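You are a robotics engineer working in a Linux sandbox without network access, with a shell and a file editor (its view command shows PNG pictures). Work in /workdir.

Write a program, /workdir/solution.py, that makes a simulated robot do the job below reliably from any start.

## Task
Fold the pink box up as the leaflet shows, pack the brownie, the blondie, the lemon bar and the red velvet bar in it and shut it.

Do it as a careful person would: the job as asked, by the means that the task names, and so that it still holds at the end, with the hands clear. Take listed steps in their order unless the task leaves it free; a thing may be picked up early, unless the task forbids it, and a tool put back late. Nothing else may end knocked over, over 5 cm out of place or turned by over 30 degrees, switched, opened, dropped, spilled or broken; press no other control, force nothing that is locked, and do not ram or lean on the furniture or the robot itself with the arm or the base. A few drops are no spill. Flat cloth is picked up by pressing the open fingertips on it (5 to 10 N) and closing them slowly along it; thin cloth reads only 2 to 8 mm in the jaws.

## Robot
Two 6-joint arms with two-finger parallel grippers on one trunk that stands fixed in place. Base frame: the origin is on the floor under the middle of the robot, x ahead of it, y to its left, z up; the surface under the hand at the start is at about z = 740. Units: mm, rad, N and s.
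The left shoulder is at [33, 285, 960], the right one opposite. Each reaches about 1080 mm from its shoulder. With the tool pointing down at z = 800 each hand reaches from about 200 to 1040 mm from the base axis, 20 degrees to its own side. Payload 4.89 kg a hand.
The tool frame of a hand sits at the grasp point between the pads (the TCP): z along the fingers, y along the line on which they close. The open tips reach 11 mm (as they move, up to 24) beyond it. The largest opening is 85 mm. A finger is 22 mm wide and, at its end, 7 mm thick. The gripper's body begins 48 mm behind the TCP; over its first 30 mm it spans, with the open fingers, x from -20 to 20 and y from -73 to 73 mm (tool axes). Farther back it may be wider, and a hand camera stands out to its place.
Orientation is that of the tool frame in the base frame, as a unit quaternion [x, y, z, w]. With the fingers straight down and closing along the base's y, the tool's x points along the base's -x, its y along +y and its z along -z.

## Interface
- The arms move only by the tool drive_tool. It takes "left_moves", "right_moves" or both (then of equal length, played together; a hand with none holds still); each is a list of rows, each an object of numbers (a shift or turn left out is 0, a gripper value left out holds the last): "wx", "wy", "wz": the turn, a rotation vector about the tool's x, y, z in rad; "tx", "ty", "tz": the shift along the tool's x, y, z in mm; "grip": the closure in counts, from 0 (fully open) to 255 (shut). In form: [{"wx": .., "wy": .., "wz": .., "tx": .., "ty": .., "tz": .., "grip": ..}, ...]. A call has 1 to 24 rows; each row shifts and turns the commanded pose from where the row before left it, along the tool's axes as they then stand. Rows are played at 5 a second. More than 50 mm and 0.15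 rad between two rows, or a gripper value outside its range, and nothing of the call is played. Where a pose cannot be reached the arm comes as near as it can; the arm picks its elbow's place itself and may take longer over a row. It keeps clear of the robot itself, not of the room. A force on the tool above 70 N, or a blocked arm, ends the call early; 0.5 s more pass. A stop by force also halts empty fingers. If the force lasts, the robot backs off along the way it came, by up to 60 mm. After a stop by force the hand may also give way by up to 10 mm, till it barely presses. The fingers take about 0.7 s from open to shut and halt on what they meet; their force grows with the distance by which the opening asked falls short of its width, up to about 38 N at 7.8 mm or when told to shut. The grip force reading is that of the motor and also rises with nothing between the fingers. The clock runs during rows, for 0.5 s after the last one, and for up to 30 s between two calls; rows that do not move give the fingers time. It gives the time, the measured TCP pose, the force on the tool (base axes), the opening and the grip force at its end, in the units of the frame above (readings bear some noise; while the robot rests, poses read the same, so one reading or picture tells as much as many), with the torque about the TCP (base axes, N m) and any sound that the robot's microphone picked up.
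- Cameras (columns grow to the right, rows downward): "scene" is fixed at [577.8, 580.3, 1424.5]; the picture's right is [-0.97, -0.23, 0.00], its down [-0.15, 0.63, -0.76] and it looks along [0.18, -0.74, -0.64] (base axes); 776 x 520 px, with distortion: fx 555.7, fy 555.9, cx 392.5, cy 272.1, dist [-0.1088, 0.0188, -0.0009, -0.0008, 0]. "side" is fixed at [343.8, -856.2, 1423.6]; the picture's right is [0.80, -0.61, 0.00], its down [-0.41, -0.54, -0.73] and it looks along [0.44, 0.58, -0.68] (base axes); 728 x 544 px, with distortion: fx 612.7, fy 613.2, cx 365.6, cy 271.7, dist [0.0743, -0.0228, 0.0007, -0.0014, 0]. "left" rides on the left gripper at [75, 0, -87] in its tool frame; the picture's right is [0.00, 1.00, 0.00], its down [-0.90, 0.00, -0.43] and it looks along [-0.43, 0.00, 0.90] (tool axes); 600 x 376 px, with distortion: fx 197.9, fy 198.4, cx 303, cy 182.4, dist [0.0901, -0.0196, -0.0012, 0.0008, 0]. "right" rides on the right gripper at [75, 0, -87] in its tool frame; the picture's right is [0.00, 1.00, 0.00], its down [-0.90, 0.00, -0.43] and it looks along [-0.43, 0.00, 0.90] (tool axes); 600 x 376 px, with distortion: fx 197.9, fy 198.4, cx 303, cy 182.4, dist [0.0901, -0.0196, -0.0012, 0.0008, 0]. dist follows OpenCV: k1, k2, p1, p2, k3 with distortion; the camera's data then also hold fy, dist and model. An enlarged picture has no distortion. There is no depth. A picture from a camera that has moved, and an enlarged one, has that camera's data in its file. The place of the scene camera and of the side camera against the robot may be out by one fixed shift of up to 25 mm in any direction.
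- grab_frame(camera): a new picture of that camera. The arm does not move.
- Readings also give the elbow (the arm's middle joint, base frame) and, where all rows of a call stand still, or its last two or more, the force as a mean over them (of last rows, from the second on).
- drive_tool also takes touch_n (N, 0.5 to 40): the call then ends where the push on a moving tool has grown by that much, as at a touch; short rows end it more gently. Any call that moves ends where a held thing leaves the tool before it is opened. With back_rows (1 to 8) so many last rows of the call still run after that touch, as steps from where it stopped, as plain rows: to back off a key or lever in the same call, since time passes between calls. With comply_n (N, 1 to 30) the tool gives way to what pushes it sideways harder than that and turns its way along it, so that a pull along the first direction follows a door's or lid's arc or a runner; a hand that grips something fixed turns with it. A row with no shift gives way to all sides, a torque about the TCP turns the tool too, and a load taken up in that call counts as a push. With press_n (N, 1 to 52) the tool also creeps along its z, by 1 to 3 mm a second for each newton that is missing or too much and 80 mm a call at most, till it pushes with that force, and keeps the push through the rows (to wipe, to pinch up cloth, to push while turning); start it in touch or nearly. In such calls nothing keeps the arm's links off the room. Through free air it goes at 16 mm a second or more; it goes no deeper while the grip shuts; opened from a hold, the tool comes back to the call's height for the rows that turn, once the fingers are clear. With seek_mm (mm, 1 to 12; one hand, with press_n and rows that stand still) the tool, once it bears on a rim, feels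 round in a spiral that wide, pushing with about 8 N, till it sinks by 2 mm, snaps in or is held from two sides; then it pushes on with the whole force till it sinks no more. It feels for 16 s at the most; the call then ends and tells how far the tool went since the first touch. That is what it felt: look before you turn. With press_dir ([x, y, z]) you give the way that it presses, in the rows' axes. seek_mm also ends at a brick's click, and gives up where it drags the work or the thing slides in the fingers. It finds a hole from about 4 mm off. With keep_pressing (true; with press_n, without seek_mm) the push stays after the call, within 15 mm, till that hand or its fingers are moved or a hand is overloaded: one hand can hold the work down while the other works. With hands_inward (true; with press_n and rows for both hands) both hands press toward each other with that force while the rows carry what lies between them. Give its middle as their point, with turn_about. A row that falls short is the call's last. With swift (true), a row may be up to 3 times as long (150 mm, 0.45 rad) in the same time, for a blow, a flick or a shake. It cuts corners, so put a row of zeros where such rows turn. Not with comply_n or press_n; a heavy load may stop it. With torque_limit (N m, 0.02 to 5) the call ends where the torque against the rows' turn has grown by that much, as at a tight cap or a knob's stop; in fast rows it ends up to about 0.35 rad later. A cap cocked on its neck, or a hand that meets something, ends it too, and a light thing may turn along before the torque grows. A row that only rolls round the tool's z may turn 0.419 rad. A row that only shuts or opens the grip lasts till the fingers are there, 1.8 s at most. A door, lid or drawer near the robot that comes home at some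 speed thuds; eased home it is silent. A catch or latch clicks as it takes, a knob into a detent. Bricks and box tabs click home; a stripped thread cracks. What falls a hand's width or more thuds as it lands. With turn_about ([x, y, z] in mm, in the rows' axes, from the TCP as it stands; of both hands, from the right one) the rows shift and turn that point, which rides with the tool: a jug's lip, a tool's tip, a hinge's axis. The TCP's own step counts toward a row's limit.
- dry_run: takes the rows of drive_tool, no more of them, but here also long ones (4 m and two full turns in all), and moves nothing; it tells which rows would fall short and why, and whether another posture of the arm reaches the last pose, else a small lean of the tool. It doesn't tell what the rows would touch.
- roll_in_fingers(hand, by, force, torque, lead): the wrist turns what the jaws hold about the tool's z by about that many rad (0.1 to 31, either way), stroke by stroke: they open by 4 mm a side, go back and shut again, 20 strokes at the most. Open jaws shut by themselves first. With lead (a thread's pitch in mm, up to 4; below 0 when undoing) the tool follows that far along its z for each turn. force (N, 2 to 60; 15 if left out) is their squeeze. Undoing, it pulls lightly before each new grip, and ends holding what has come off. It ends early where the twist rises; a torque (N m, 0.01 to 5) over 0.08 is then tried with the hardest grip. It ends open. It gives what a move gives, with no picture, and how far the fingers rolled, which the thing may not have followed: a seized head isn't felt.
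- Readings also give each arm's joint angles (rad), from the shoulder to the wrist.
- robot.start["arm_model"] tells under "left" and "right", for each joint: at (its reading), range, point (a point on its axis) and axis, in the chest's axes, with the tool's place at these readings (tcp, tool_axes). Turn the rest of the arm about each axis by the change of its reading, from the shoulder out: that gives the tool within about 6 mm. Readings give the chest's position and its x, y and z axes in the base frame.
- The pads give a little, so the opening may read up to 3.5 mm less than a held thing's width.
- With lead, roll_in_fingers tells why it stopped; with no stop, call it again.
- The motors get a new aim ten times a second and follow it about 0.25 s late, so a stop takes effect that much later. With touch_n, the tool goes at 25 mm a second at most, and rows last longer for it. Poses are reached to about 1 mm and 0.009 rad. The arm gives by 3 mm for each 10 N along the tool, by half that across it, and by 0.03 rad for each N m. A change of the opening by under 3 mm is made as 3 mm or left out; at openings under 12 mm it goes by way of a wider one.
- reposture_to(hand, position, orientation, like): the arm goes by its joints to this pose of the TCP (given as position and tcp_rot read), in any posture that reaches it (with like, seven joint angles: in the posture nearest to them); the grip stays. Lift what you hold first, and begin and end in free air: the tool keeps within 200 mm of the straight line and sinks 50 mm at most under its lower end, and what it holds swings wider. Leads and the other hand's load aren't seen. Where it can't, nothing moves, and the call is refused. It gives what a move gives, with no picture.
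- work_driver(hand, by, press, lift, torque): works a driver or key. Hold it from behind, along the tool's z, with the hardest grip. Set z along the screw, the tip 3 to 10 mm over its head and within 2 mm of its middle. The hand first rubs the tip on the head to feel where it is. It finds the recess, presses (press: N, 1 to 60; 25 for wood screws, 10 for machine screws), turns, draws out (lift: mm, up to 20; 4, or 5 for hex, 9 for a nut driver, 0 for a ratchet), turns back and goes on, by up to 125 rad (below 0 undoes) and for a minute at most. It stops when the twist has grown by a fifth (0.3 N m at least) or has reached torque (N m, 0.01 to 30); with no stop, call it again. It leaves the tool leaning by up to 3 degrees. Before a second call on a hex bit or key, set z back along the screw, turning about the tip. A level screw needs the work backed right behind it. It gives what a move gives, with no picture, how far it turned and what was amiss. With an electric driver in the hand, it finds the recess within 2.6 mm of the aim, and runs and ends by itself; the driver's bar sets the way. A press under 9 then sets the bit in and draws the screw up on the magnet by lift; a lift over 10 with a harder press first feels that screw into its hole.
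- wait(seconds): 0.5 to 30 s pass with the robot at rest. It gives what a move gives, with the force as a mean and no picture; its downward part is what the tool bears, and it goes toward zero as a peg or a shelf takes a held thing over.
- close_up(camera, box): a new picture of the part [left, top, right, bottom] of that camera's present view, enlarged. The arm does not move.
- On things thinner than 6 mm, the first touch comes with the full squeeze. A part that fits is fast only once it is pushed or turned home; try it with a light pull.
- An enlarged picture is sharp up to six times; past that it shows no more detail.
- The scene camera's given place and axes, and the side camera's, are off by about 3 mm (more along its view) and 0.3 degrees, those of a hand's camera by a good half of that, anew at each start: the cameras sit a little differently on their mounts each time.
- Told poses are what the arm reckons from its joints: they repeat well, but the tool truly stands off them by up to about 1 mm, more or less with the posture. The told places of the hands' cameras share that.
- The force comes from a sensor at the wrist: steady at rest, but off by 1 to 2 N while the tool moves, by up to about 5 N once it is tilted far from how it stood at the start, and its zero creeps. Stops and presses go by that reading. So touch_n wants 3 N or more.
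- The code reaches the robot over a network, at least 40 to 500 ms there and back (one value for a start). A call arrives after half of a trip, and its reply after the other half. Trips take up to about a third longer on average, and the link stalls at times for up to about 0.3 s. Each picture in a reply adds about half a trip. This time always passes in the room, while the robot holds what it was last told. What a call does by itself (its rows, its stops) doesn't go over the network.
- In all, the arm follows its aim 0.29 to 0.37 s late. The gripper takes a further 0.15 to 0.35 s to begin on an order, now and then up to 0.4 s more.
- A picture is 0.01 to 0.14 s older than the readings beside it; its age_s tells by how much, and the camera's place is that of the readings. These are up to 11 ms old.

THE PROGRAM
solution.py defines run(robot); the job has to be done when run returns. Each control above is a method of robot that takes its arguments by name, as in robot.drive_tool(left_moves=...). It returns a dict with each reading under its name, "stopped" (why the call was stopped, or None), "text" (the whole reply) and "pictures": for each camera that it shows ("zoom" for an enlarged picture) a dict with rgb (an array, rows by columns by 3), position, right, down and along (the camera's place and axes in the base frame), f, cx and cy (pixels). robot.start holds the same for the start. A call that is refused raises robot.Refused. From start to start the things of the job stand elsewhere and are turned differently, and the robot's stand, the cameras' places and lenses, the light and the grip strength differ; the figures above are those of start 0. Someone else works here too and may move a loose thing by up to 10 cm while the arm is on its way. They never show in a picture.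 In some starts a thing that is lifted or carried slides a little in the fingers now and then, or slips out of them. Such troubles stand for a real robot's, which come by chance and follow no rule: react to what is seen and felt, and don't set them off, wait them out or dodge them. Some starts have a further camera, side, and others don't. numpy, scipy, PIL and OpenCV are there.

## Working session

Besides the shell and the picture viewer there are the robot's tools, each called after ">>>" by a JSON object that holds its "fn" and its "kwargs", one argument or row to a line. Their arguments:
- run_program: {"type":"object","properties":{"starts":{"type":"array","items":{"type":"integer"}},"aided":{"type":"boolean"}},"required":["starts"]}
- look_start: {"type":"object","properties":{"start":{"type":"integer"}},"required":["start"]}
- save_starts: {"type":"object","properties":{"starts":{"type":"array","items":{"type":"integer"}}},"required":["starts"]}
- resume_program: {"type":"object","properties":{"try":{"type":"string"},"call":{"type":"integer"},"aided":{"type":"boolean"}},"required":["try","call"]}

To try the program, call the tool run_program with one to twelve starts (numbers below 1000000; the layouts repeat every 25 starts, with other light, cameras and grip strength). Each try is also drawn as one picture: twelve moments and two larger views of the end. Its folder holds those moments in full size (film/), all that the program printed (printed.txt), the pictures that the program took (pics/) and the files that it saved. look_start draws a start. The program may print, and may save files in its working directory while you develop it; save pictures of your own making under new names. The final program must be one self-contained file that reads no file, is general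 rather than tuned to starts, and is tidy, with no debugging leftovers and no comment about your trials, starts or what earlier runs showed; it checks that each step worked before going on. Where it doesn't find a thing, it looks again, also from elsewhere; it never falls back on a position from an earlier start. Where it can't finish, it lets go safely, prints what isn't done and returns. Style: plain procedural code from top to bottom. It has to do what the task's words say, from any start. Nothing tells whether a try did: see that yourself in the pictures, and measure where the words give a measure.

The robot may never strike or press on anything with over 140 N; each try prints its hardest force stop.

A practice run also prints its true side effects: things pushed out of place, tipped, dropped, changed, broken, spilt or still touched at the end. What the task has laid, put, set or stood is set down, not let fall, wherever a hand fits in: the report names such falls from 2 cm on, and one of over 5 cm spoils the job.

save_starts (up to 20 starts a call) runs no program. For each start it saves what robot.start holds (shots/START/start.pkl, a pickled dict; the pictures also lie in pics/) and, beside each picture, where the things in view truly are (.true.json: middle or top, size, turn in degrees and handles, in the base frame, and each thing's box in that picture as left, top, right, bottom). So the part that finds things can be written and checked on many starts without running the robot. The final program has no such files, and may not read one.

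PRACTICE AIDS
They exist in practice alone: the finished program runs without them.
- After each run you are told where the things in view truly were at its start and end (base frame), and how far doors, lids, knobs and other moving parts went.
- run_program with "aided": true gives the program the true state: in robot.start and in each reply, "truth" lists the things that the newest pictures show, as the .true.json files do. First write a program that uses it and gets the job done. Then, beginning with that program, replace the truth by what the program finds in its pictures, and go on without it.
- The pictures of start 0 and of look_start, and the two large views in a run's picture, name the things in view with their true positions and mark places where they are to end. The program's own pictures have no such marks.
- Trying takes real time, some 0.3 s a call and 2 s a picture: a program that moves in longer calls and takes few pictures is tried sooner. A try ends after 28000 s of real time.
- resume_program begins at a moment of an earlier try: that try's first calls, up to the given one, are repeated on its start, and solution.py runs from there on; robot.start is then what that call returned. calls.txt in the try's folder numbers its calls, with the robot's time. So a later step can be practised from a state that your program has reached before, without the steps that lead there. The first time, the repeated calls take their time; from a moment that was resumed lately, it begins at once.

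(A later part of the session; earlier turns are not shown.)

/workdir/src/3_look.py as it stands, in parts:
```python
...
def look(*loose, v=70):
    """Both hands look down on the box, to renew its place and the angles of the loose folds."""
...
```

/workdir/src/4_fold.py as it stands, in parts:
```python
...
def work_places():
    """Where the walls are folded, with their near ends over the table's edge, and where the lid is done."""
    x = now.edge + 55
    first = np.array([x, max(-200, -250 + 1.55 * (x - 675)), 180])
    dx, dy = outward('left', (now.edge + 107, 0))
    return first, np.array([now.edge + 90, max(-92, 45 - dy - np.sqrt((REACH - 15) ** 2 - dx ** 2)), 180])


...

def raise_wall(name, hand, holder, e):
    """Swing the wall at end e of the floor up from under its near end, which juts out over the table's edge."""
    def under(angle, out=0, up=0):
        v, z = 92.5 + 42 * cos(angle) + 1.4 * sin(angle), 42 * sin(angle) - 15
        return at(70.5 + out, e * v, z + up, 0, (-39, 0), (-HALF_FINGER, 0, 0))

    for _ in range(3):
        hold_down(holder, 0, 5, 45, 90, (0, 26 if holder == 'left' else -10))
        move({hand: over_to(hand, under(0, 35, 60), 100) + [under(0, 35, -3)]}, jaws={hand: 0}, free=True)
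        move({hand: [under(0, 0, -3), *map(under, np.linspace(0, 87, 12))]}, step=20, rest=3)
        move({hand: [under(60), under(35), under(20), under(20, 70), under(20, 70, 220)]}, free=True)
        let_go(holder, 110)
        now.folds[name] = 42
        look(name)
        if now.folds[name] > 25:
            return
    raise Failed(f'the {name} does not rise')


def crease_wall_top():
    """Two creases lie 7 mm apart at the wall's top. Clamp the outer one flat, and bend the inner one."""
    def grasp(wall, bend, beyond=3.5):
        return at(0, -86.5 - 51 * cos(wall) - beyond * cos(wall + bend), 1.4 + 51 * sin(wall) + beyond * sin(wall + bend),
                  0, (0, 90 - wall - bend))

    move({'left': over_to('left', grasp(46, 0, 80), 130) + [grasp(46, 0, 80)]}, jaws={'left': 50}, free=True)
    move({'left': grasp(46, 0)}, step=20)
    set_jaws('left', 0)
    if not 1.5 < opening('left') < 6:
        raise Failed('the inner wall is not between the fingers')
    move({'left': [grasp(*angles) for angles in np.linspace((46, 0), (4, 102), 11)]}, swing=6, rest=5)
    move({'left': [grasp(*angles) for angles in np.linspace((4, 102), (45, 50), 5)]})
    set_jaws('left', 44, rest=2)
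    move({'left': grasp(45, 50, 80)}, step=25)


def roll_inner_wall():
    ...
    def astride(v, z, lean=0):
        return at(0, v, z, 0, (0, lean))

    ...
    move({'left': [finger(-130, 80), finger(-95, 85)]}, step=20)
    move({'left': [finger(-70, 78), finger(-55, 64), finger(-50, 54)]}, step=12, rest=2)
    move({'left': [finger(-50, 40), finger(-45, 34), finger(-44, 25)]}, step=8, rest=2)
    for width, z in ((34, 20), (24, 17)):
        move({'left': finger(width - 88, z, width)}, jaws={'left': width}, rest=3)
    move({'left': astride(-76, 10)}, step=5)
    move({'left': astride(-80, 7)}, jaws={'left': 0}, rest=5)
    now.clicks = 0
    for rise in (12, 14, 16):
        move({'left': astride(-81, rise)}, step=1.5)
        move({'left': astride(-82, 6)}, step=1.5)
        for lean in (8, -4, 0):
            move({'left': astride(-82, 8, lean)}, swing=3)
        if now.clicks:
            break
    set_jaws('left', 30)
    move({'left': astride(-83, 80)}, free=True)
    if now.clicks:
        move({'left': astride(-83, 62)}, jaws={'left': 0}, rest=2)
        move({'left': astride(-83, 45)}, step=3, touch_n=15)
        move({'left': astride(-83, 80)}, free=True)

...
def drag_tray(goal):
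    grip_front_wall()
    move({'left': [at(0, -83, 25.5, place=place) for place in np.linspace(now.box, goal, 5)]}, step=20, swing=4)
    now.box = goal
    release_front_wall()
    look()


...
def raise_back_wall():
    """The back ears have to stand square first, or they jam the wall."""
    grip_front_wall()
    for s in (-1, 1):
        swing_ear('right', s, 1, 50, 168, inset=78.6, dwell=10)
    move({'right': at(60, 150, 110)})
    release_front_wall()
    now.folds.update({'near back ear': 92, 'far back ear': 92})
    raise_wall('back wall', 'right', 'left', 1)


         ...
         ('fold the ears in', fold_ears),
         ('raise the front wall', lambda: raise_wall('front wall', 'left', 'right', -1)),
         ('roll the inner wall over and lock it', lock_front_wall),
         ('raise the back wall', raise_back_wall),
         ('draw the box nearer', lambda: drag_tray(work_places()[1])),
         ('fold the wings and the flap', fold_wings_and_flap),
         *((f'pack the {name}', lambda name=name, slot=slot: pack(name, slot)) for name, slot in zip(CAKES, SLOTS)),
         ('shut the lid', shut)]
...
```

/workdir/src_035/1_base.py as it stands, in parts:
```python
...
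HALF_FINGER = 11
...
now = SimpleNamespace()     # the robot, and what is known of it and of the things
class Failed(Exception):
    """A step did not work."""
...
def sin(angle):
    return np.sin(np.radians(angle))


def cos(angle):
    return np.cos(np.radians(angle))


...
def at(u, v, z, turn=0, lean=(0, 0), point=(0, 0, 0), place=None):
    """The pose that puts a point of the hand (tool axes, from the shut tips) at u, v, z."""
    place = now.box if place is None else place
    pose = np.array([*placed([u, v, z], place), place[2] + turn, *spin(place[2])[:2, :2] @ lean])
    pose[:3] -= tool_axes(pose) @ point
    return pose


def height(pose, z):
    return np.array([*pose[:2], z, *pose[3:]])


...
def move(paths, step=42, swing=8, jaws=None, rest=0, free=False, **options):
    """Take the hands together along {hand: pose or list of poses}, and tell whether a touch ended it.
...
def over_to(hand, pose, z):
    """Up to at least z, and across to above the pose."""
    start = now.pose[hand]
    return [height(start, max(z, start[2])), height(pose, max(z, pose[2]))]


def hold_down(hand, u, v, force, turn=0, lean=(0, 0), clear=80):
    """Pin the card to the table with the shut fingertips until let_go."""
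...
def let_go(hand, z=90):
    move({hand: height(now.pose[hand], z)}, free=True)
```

```bash
cd /workdir; cat runs/040_start5/trace.txt | cut -c1-150 | grep -v "^ *tilt0$\|hold_down:20[23]\|let_go"
```

```text
== 5 x
126 t275 x1:1193 l[  0.2 -80.4   9.1] F[-1  3 -1] w16.4/1.1 
      far=88 near=88 eFB=86 eFF=90 eNB=82 eNF=90 h1=90 h2=53 h3=120 tilt0
128 t277 x1:1194 l[  0.5 -80.2  26.4] F[-1  5 -1] w16.4/2.6 
      h2=47 tilt0
130 t280 x1:1195 l[  0.1 -81.4  27.1] F[ 0  0 -1] w9.1/13.3 
      h2=58 tilt0
132 t282 x1:1197 l[ -0.2 -82.   26.1] F[0 4 4] w9.1/13.4 
134 t284 x1:1197 l[ -0.2 -82.   26. ] F[ 4  2 15] w9.1/13.2 
136 t286 x1:1197 l[ -1.2 -81.8  22.4] F[ 4  1 20] w9.1/13.7 
138 t287 x1:1197 l[ -2.3 -81.8  17.7] F[ 2  3 19] w9.1/14.3 
140 t289 x1:1193 l[ -0.8 -83.2   7.5] F[0 3 2] w15.6/0.8 
142 t291 x1:1194 l[ -0.1 -82.7  28.6] F[-1  5 -2] w16.1/2.4 
      h2=52 tilt0
144 t293 x1:1195 l[ -0.1 -82.2  28.5] F[-2  8  0] w9.1/22.0 
      h2=58 tilt0
146 t295 x1:1197 l[ -0.2 -82.3  28.3] F[ 2  6 12] w9.1/21.7 
148 t297 x1:1197 l[ -0.2 -82.3  28.2] F[ 5  4 24] w9.1/22.2 
150 t298 x1:1197 l[ -0.8 -82.5  25.8] F[ 6  3 30] w9.1/22.6 
152 t300 x1:1197 l[ -2.  -82.4  20.5] F[ 5  3 31] w9.1/23.1 
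      h2=61 tilt0
154 t303 set_jaws:189<x1:1200 l[ -2.2 -81.9  20.6] F[-1  2  2] w31.2/0.9 
      h2=51 h3=108 tilt0
156 t306 x1:1201 l[ -0.6 -84.1  80.6] F[-1  1  1] w31.2/0.1 
      eFF=85 eNF=86 h1=52 h2=35 h3=72 tilt0
```

```bash
cd /workdir; for s in 2 8 11; do echo "-- $s"; sed -n '/== 4/,/== 5/p' runs/033_start$s/trace.txt | grep "roll_inner" | cut -c1-130 | sed -n '4,26p'; done
```

```text
-- 2
135 t300 roll_inner_wall:834 l[  0.1 -66.6  23.7] F[0 0 4] w44.5/0.9 
136 t302 roll_inner_wall:836 l[  0.5 -70.7  18.9] F[-1  4  2] w35.2/2.1 
137 t304 roll_inner_wall:836 l[  0.7 -76.3  16.2] F[-1  3  1] w24.1/2.3 
138 t305 roll_inner_wall:837 l[  0.1 -75.6  12.7] F[-1  3  7] w24.4/3.1 
139 t308 roll_inner_wall:838 l[ -0.  -76.2  12.5] F[-1  9 10] w22.8/16.4 
140 t310 roll_inner_wall:841 l[  0.3 -78.8  13.2] F[-2  5  4] w17.6/14.6 
141 t312 roll_inner_wall:842 l[  0.3 -79.2  13.1] F[ 1  5 16] w16.8/13.1 
142 t315 roll_inner_wall:844 l[  0.3 -79.7  12.2] F[0 6 8] w15.6/21.1 
143 t317 roll_inner_wall:844 l[ -0.4 -83.2  11.4] F[ 3 -7 10] w10.8/19.9 
144 t318 roll_inner_wall:844 l[ -0.2 -82.3  11.2] F[ 0 -2  9] w9.2/17.6 
145 t320 roll_inner_wall:841 l[ -0.2 -82.3  11.3] F[-2 -3 -1] w9.2/17.8 
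146 t323 roll_inner_wall:842 l[ -0.2 -82.2  11.1] F[ 0 -2 11] w9.2/17.6 
147 t324 roll_inner_wall:844 l[ -0.4 -81.   10.1] F[-4  9  5] w13.7/19.9 
148 t327 roll_inner_wall:844 l[ -0.1 -82.9   9.4] F[-1 -2  4] w10.4/20.5 heard: click, click
149 t328 roll_inner_wall:844 l[ -0.2 -82.5   9.1] F[-4 -1  3] w9.6/21.0 
150 t332 set_jaws:189<roll_inner_wall:847 l[ -0.4 -82.2   8.9] F[ 0 -1  0] w30.4/0.1 
151 t333 roll_inner_wall:848 l[  0.5 -83.2  79.4] F[0 0 0] w30.4/0.0 
152 t335 roll_inner_wall:850 l[ -0.7 -83.7  62.1] F[ 0 -1  1] w0.0/16.3 
153 t338 roll_inner_wall:851 l[ -1.1 -82.7  54.4] F[ 0 -2  3] w0.0/17.1 stopped in row 6 (left hand): the force on the tool change
154 t339 roll_inner_wall:852 l[  0.7 -83.6  79.6] F[ 0 -1  0] w0.0/17.4 
-- 8
117 t255 roll_inner_wall:834 l[ -0.5 -66.8  25.7] F[ 0 -4  6] w45.1/3.3 
118 t258 roll_inner_wall:836 l[  0.2 -71.7  20.5] F[ 1 -2  3] w34.8/2.9 
119 t260 roll_inner_wall:836 l[  0.5 -76.9  18.5] F[ 1 -3  5] w24.4/4.3 
120 t261 roll_inner_wall:837 l[ -0.1 -76.7  14. ] F[ 0 -1  2] w24.9/5.3 stopped in row 2 (left hand): the held thing left the tool
121 t262 move:177<roll_inner_wall:837 l[ -0.2 -76.8  13.8] F[ 2 -4  8] w24.9/5.7 
122 t264 roll_inner_wall:838 l[ -0.5 -78.9  14.4] F[ 4 -3 12] w20.5/37.4 
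123 t266 roll_inner_wall:841 l[ -0.9 -83.7  14.7] F[ 1 -8  6] w9.2/37.3 
124 t268 roll_inner_wall:842 l[ -1.  -83.6  14.6] F[ 5 -8 18] w9.2/37.5 
125 t270 roll_inner_wall:844 l[ -0.7 -82.3  14.1] F[-2  1  9] w12.3/37.0 
126 t271 roll_inner_wall:844 l[ -1.2 -83.8  13.4] F[  5 -13   9] w9.9/37.4 heard: click, click
127 t273 roll_inner_wall:844 l[ -1.4 -83.4  13.2] F[ 0 -6 10] w9.2/37.5 
128 t276 set_jaws:189<roll_inner_wall:847 l[ -1.6 -83.3  13.1] F[ 0  0 -1] w31.2/0.0 
129 t277 roll_inner_wall:848 l[  0.1 -82.3  80. ] F[ 0  0 -1] w31.2/0.2 
130 t279 roll_inner_wall:850 l[  0.  -83.1  61.6] F[0 0 0] w0.0/29.1 
131 t281 roll_inner_wall:851 l[ -0.6 -82.2  54.7] F[ 1 -1  2] w0.0/28.6 stopped in row 6 (left hand): the force on the tool change
132 t282 roll_inner_wall:852 l[  0.6 -83.8  79.9] F[ 0 -1 -1] w0.0/29.0 
-- 11
135 t253 roll_inner_wall:834 l[  1.1 -65.2  23.7] F[-1  1  2] w44.5/0.2 
136 t255 roll_inner_wall:836 l[  0.3 -69.7  20.2] F[0 3 0] w34.7/1.7 
137 t256 roll_inner_wall:836 l[  1.  -75.1  17.3] F[0 3 0] w24.6/1.9 
138 t258 roll_inner_wall:837 l[  0.5 -75.2  12.7] F[2 1 1] w24.6/2.2 stopped in row 2 (left hand): the held thing left the tool; t
139 t259 move:177<roll_inner_wall:837 l[  0.1 -75.4  12.3] F[1 2 4] w24.6/2.3 
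140 t262 roll_inner_wall:838 l[ -0.6 -82.5  12. ] F[ 3 -7 10] w9.4/32.1 
141 t263 roll_inner_wall:841 l[ -0.6 -82.5  12. ] F[-2 -3  0] w9.4/32.2 
142 t265 roll_inner_wall:842 l[ -0.8 -82.6  12. ] F[ 3 -3 14] w9.4/32.7 
143 t266 roll_inner_wall:844 l[ -0.6 -81.   11.3] F[-3 10  6] w12.9/34.4 
144 t267 roll_inner_wall:844 l[ -0.7 -82.5  10.8] F[ 0 -6  3] w10.1/33.7 heard: click, click
145 t268 roll_inner_wall:844 l[ -0.8 -82.3  10.7] F[-1 -2  4] w9.4/32.6 
146 t271 set_jaws:189<roll_inner_wall:847 l[ -0.7 -81.9  10.6] F[ 0  0 -1] w31.2/0.1 
147 t272 roll_inner_wall:848 l[  0.2 -83.   79.8] F[-1  0 -1] w31.2/0.1 
148 t273 roll_inner_wall:850 l[  0.2 -82.4  61.8] F[ 0 -1  0] w0.0/27.1 
149 t275 roll_inner_wall:851 l[ -0.7 -82.4  54.7] F[ 1 -1  2] w0.0/27.0 stopped in row 6 (left hand): the force on the tool change
150 t277 roll_inner_wall:852 l[  0.4 -83.7  78.9] F[0 0 0] w0.0/27.0 
```

```bash
cd /workdir
python3 - <<'E'
s = open('src/4_fold.py').read()
def sub(a, b, new):
    global s
    i = s.index(a); j = s.index(b, i); s = s[:i] + new + s[j:]
sub('def raise_wall', 'def crease_wall_top', '''def raise_wall(name, hand, u, v):
    """Swing a wall up with a fingertip under the point u, v of the card's rim, over the table's edge."""
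    holder, lean = ('right', -10) if hand == 'left' else ('left', 26)
    radius = abs(v) - 86.5

    def under(angle, out=0, up=0):
        along = 92.5 + radius * cos(angle) + 1.4 * sin(angle)
        return at(u - 11 + out, np.sign(v) * along, radius * sin(angle) - 15 + up, 0, (-36, 0), (-HALF_FINGER, 0, 0))

    for _ in range(3):
        hold_down(holder, 0, 5, 45, 90, (0, lean))
        above = at(u + 40, v, 130)
        move({hand: over_to(hand, above, 130) + [under(0, 22, 50), under(0, 22, -3)]}, jaws={hand: 0}, free=True)
        move({hand: [under(0, 0, -3), *map(under, np.linspace(0, 89, 12))]}, step=20, rest=3)
        move({hand: [*map(under, (75, 60, 40, 20)), under(20, 25), height(above, 200)]}, free=True)
        let_go(holder, 110)
        now.folds[name] = 42
        look(name)
        if now.folds[name] > 25:
            return
    raise Failed(f'the {name} does not rise')


''')
s = s.replace("raise_wall('front wall', 'left', 'right', -1)", "raise_wall('front wall', 'left', 82.5, -128.5)")
s = s.replace("raise_wall('back wall', 'right', 'left', 1)", "raise_wall('back wall', 'right', 120, 245)")
s = s.replace("""         ('raise the back wall', raise_back_wall),
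         ('draw the box nearer', lambda: drag_tray(work_places()[1])),
""", """         ('draw the box nearer', lambda: drag_tray(work_places()[1])),
         ('raise the back wall', raise_back_wall),
""")
s = s.replace("beyond=3.5", "beyond=4").replace("(4, 102)", "(3, 109)")
s = s.replace("""    for rise in (12, 14, 16):
        move({'left': astride(-81, rise)}, step=1.5)
        move({'left': astride(-82, 6)}, step=1.5)
        for lean in (8, -4, 0):
            move({'left': astride(-82, 8, lean)}, swing=3)
""", """    for rise, rock in ((12, 4), (14, 6), (16, 8), (16, 10)):
        move({'left': astride(-81, rise)}, step=1.5)
        move({'left': astride(-82, 6)}, step=1.5)
        for lean in (8, -rock, 0):
            move({'left': astride(-82, 8, lean)}, swing=3)
""")
open('src/4_fold.py', 'w').write(s)
E
python3 fake.py 2 5 2>&1 | tail -20; python3 b.py -c -p raise_wall,crease -l 9 -r 38 6
```

```text
== start 2
   aside red velvet bar [ 693. -129.   46.] -> [721.  92. 151.] heading 90.0 lean 0.0
   193 lift:764<crease:793<fold_up:811 {'clear': (11, 'cam', 'cam', 8)}
   197 crease:799<fold_up:811<fold_wings_and_flap:995 {'clear': (22, 'cam', 'cam', 3)}
   198 crease:801<fold_up:811<fold_wings_and_flap:995 {'clear': (22, 'cam', 'cam', 2)}
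   aside brownie [898.  61. -51.] -> [897. 160. 135.] heading 129.0 lean 4.0
The box is folded, packed and shut.
   time 632 calls 297 [[644, -200, 180], [679, -92, 180]]
== start 5
   aside brownie [885.  22. 174.] -> [885. 156. 182.] heading 180.0 lean 6.0
   60 lift:764<crease:793<fold_up:811 {'clear': (22, 'cam', 'cam', 8)}
   192 lift:764<crease:793<fold_up:811 {'clear': (11, 'cam', 'cam', 8)}
   196 crease:799<fold_up:811<fold_wings_and_flap:995 {'clear': (22, 'cam', 'cam', 3)}
   197 crease:801<fold_up:811<fold_wings_and_flap:995 {'clear': (22, 'cam', 'cam', 2)}
   aside blondie [1021.   19.   85.] -> [897. 136. 179.] heading 175.0 lean 39.0
   aside lemon bar [961. 244.  96.] -> [905. 164. 180.] heading 186.0 lean 6.0
The box is folded, packed and shut.
   time 670 calls 311 [[744.0, -143.0, 180.0], [779.0, -26.0, 180.0]]
038_start5 call 184 t 310.0
```

>>> {"fn": "resume_program", "kwargs": {
  "try": "038_start5",
  "call": 184,
  "aided": true
}}

```text
start 5: the program ran to its end; ended at 539 s after 145 calls; force stops 0; side effects: none; picture: runs/041_start5/film.png
truly, at the start (base frame, mm): pink box middle [807.0, -234.0, 741.0], turned 174.0 degrees; brownie middle [885.0, 22.0, 753.0], turned 174.0 degrees; pink box inside top [807.0, -235.0, 743.0], turned 174.0 degrees; blondie middle [1021.0, 19.0, 753.0], turned 85.0 degrees; lemon bar middle [961.0, 244.0, 753.0], turned 96.0 degrees; red velvet bar middle [789.0, 222.0, 753.0], turned -119.0 degrees; pink box right side middle [700.0, -223.0, 741.0], turned to -0.0 degrees (shut 90.0, open 0.0); pink box right front ear middle [712.0, -111.0, 741.0], turned to -0.0 degrees (shut 90.0, open 0.0); pink box right back ear middle [689.0, -334.0, 741.0], turned to 0.0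 degrees (shut 90.0, open 0.0); teal stop peg middle [850.0, 345.0, 761.0], turned 180.0 degrees; peg block middle [850.0, 345.0, 747.0], turned -90.0 degrees; letter t tile middle [815.0, 415.0, 752.0], turned -102.0 degrees; pink box front wall middle [818.0, -122.0, 741.0], turned to -0.0 degrees (shut 90.0, open 0.0); pink box wall top middle [821.0, -93.0, 741.0], turned to -0.0 degrees (shut 90.0, open 0.0); pink box inner wall middle [824.0, -65.0, 741.0], turned to -0.0 degrees (shut 90.0, open 0.0); letter a tile middle [885.0, 415.0, 752.0], turned -70.0 degrees
truly, at the end (base frame, mm): pink box middle [780.0, -22.0, 741.0], turned -179.0 degrees; brownie middle [886.0, 152.0, 753.0], turned -178.0 degrees; pink box inside top [780.0, -24.0, 743.0], turned -179.0 degrees; blondie middle [1021.0, 19.0, 753.0], turned 85.0 degrees; lemon bar middle [961.0, 244.0, 753.0], turned 96.0 degrees; red velvet bar middle [789.0, 222.0, 753.0], turned -119.0 degrees; pink box wall top middle [778.0, 61.0, 793.0], turned to 82.2 degrees (shut 90.0, open 0.0); pink box left front ear middle [831.0, 62.0, 768.0], turned to 89.6 degrees (shut 90.0, open 0.0); pink box inner wall middle [778.0, 57.0, 768.0], turned to 96.9 degrees (shut 90.0, open 0.0); pink box front wall middle [778.0, 64.0, 767.0], turned to 89.5 degrees (shut 90.0, open 0.0); pink box lid flap middle [786.0, -309.0, 844.0], turned to 60.1 degrees (shut 90.0, open 0.0); pink box left lid wing middle [859.0, -225.0, 812.0], turned to 96.5 degrees (shut 90.0, open 0.0); pink box left side middle [862.0, -21.0, 767.0], turned to 88.8 degrees (shut 90.0, open 0.0); pink box right front ear middle [726.0, 60.0, 767.0], turned to 89.6 degrees (shut 90.0, open 0.0); pink box lid middle [784.0, -231.0, 793.0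], turned to -1.0 degrees (shut 90.0, open 0.0); pink box right lid wing middle [709.0, -228.0, 812.0], turned to 96.6 degrees (shut 90.0, open 0.0)
truly, parts that move: pink box right side turns from 90 (shut) to 0 (open) degrees: -0 at the start, -0 to 90 on the way, 89.6 at the end; pink box right front ear turns from 90 (shut) to 0 (open) degrees: -0 at the start, -0 to 94.4 on the way, 89.6 at the end; pink box right back ear turns from 90 (shut) to 0 (open) degrees: 0 at the start, 0 to 166.5 on the way, 92.8 at the end; pink box front wall turns from 90 (shut) to 0 (open) degrees: -0 at the start, -0 to 90.5 on the way, 89.5 at the end; pink box wall top turns from 90 (shut) to 0 (open) degrees: -0 at the start, -0 to 96.9 on the way, 82.2 at the end; pink box inner wall turns from 90 (shut) to 0 (open) degrees: -0 at the start, -0.3 to 109.5 on the way, 96.9 at the end; pink box left front ear turns from 90 (shut) to 0 (open) degrees: 85.2 at the start, 85.1 to 99.1 on the way, 89.6 at the end; pink box left back ear turns from 90 (shut) to 0 (open) degrees: 85.9 at the start, 85.7 to 162.9 on the way, 92.5 at the end
== 6 call 184 t310
== 7 call 193 t324
<221> e[-0.5  1.8 -0.1] back wall:30 | 
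== 8 call 221 t383
<253> e[-0.5  1.2  0.2] back wall:24 near wing:0 | 
<291> e[-0.1  0.9  0.2] back wall:23 far wing:90 | 
<329> e[-1.1  0.9  0.3] back wall:22 flap:60 | 
The box is folded, packed and shut.
end 329 538.5
```

```bash
cd /workdir; ls; wc -l src/*.py dev/*.py
```

```text
b.py
b.sh
dev
fake.py
geo.py
lay.py
lay2.py
m2.py
mont.py
ortho.py
pics
runs
shots
show.py
solution.py
src
src_033
src_035
start0
t1.py
   213 src/1_base.py
   288 src/2_see.py
   191 src/3_look.py
   391 src/4_fold.py
    27 dev/col.py
    23 dev/e1.py
    35 dev/e2.py
    34 dev/e3.py
    66 dev/e4.py
    65 dev/e5.py
    50 dev/f1.py
     5 dev/f2.py
     3 dev/g1.py
     4 dev/k1.py
    17 dev/k2.py
    26 dev/k3.py
    51 dev/kin.py
   151 dev/lib.py
   215 dev/ops.py
   215 dev/ops_v1.py
     5 dev/t10.py
    18 dev/t11.py
    11 dev/t12.py
    19 dev/t13.py
     7 dev/t14.py
    13 dev/t2.py
    30 dev/t3.py
     9 dev/t4.py
    29 dev/t5.py
     8 dev/t6.py
    34 dev/t7.py
     6 dev/t8.py
    22 dev/t9.py
    26 dev/tv.py
    34 dev/vz.py
   106 dev/wrap.py
    17 dev/x1.py
  2464 total
```

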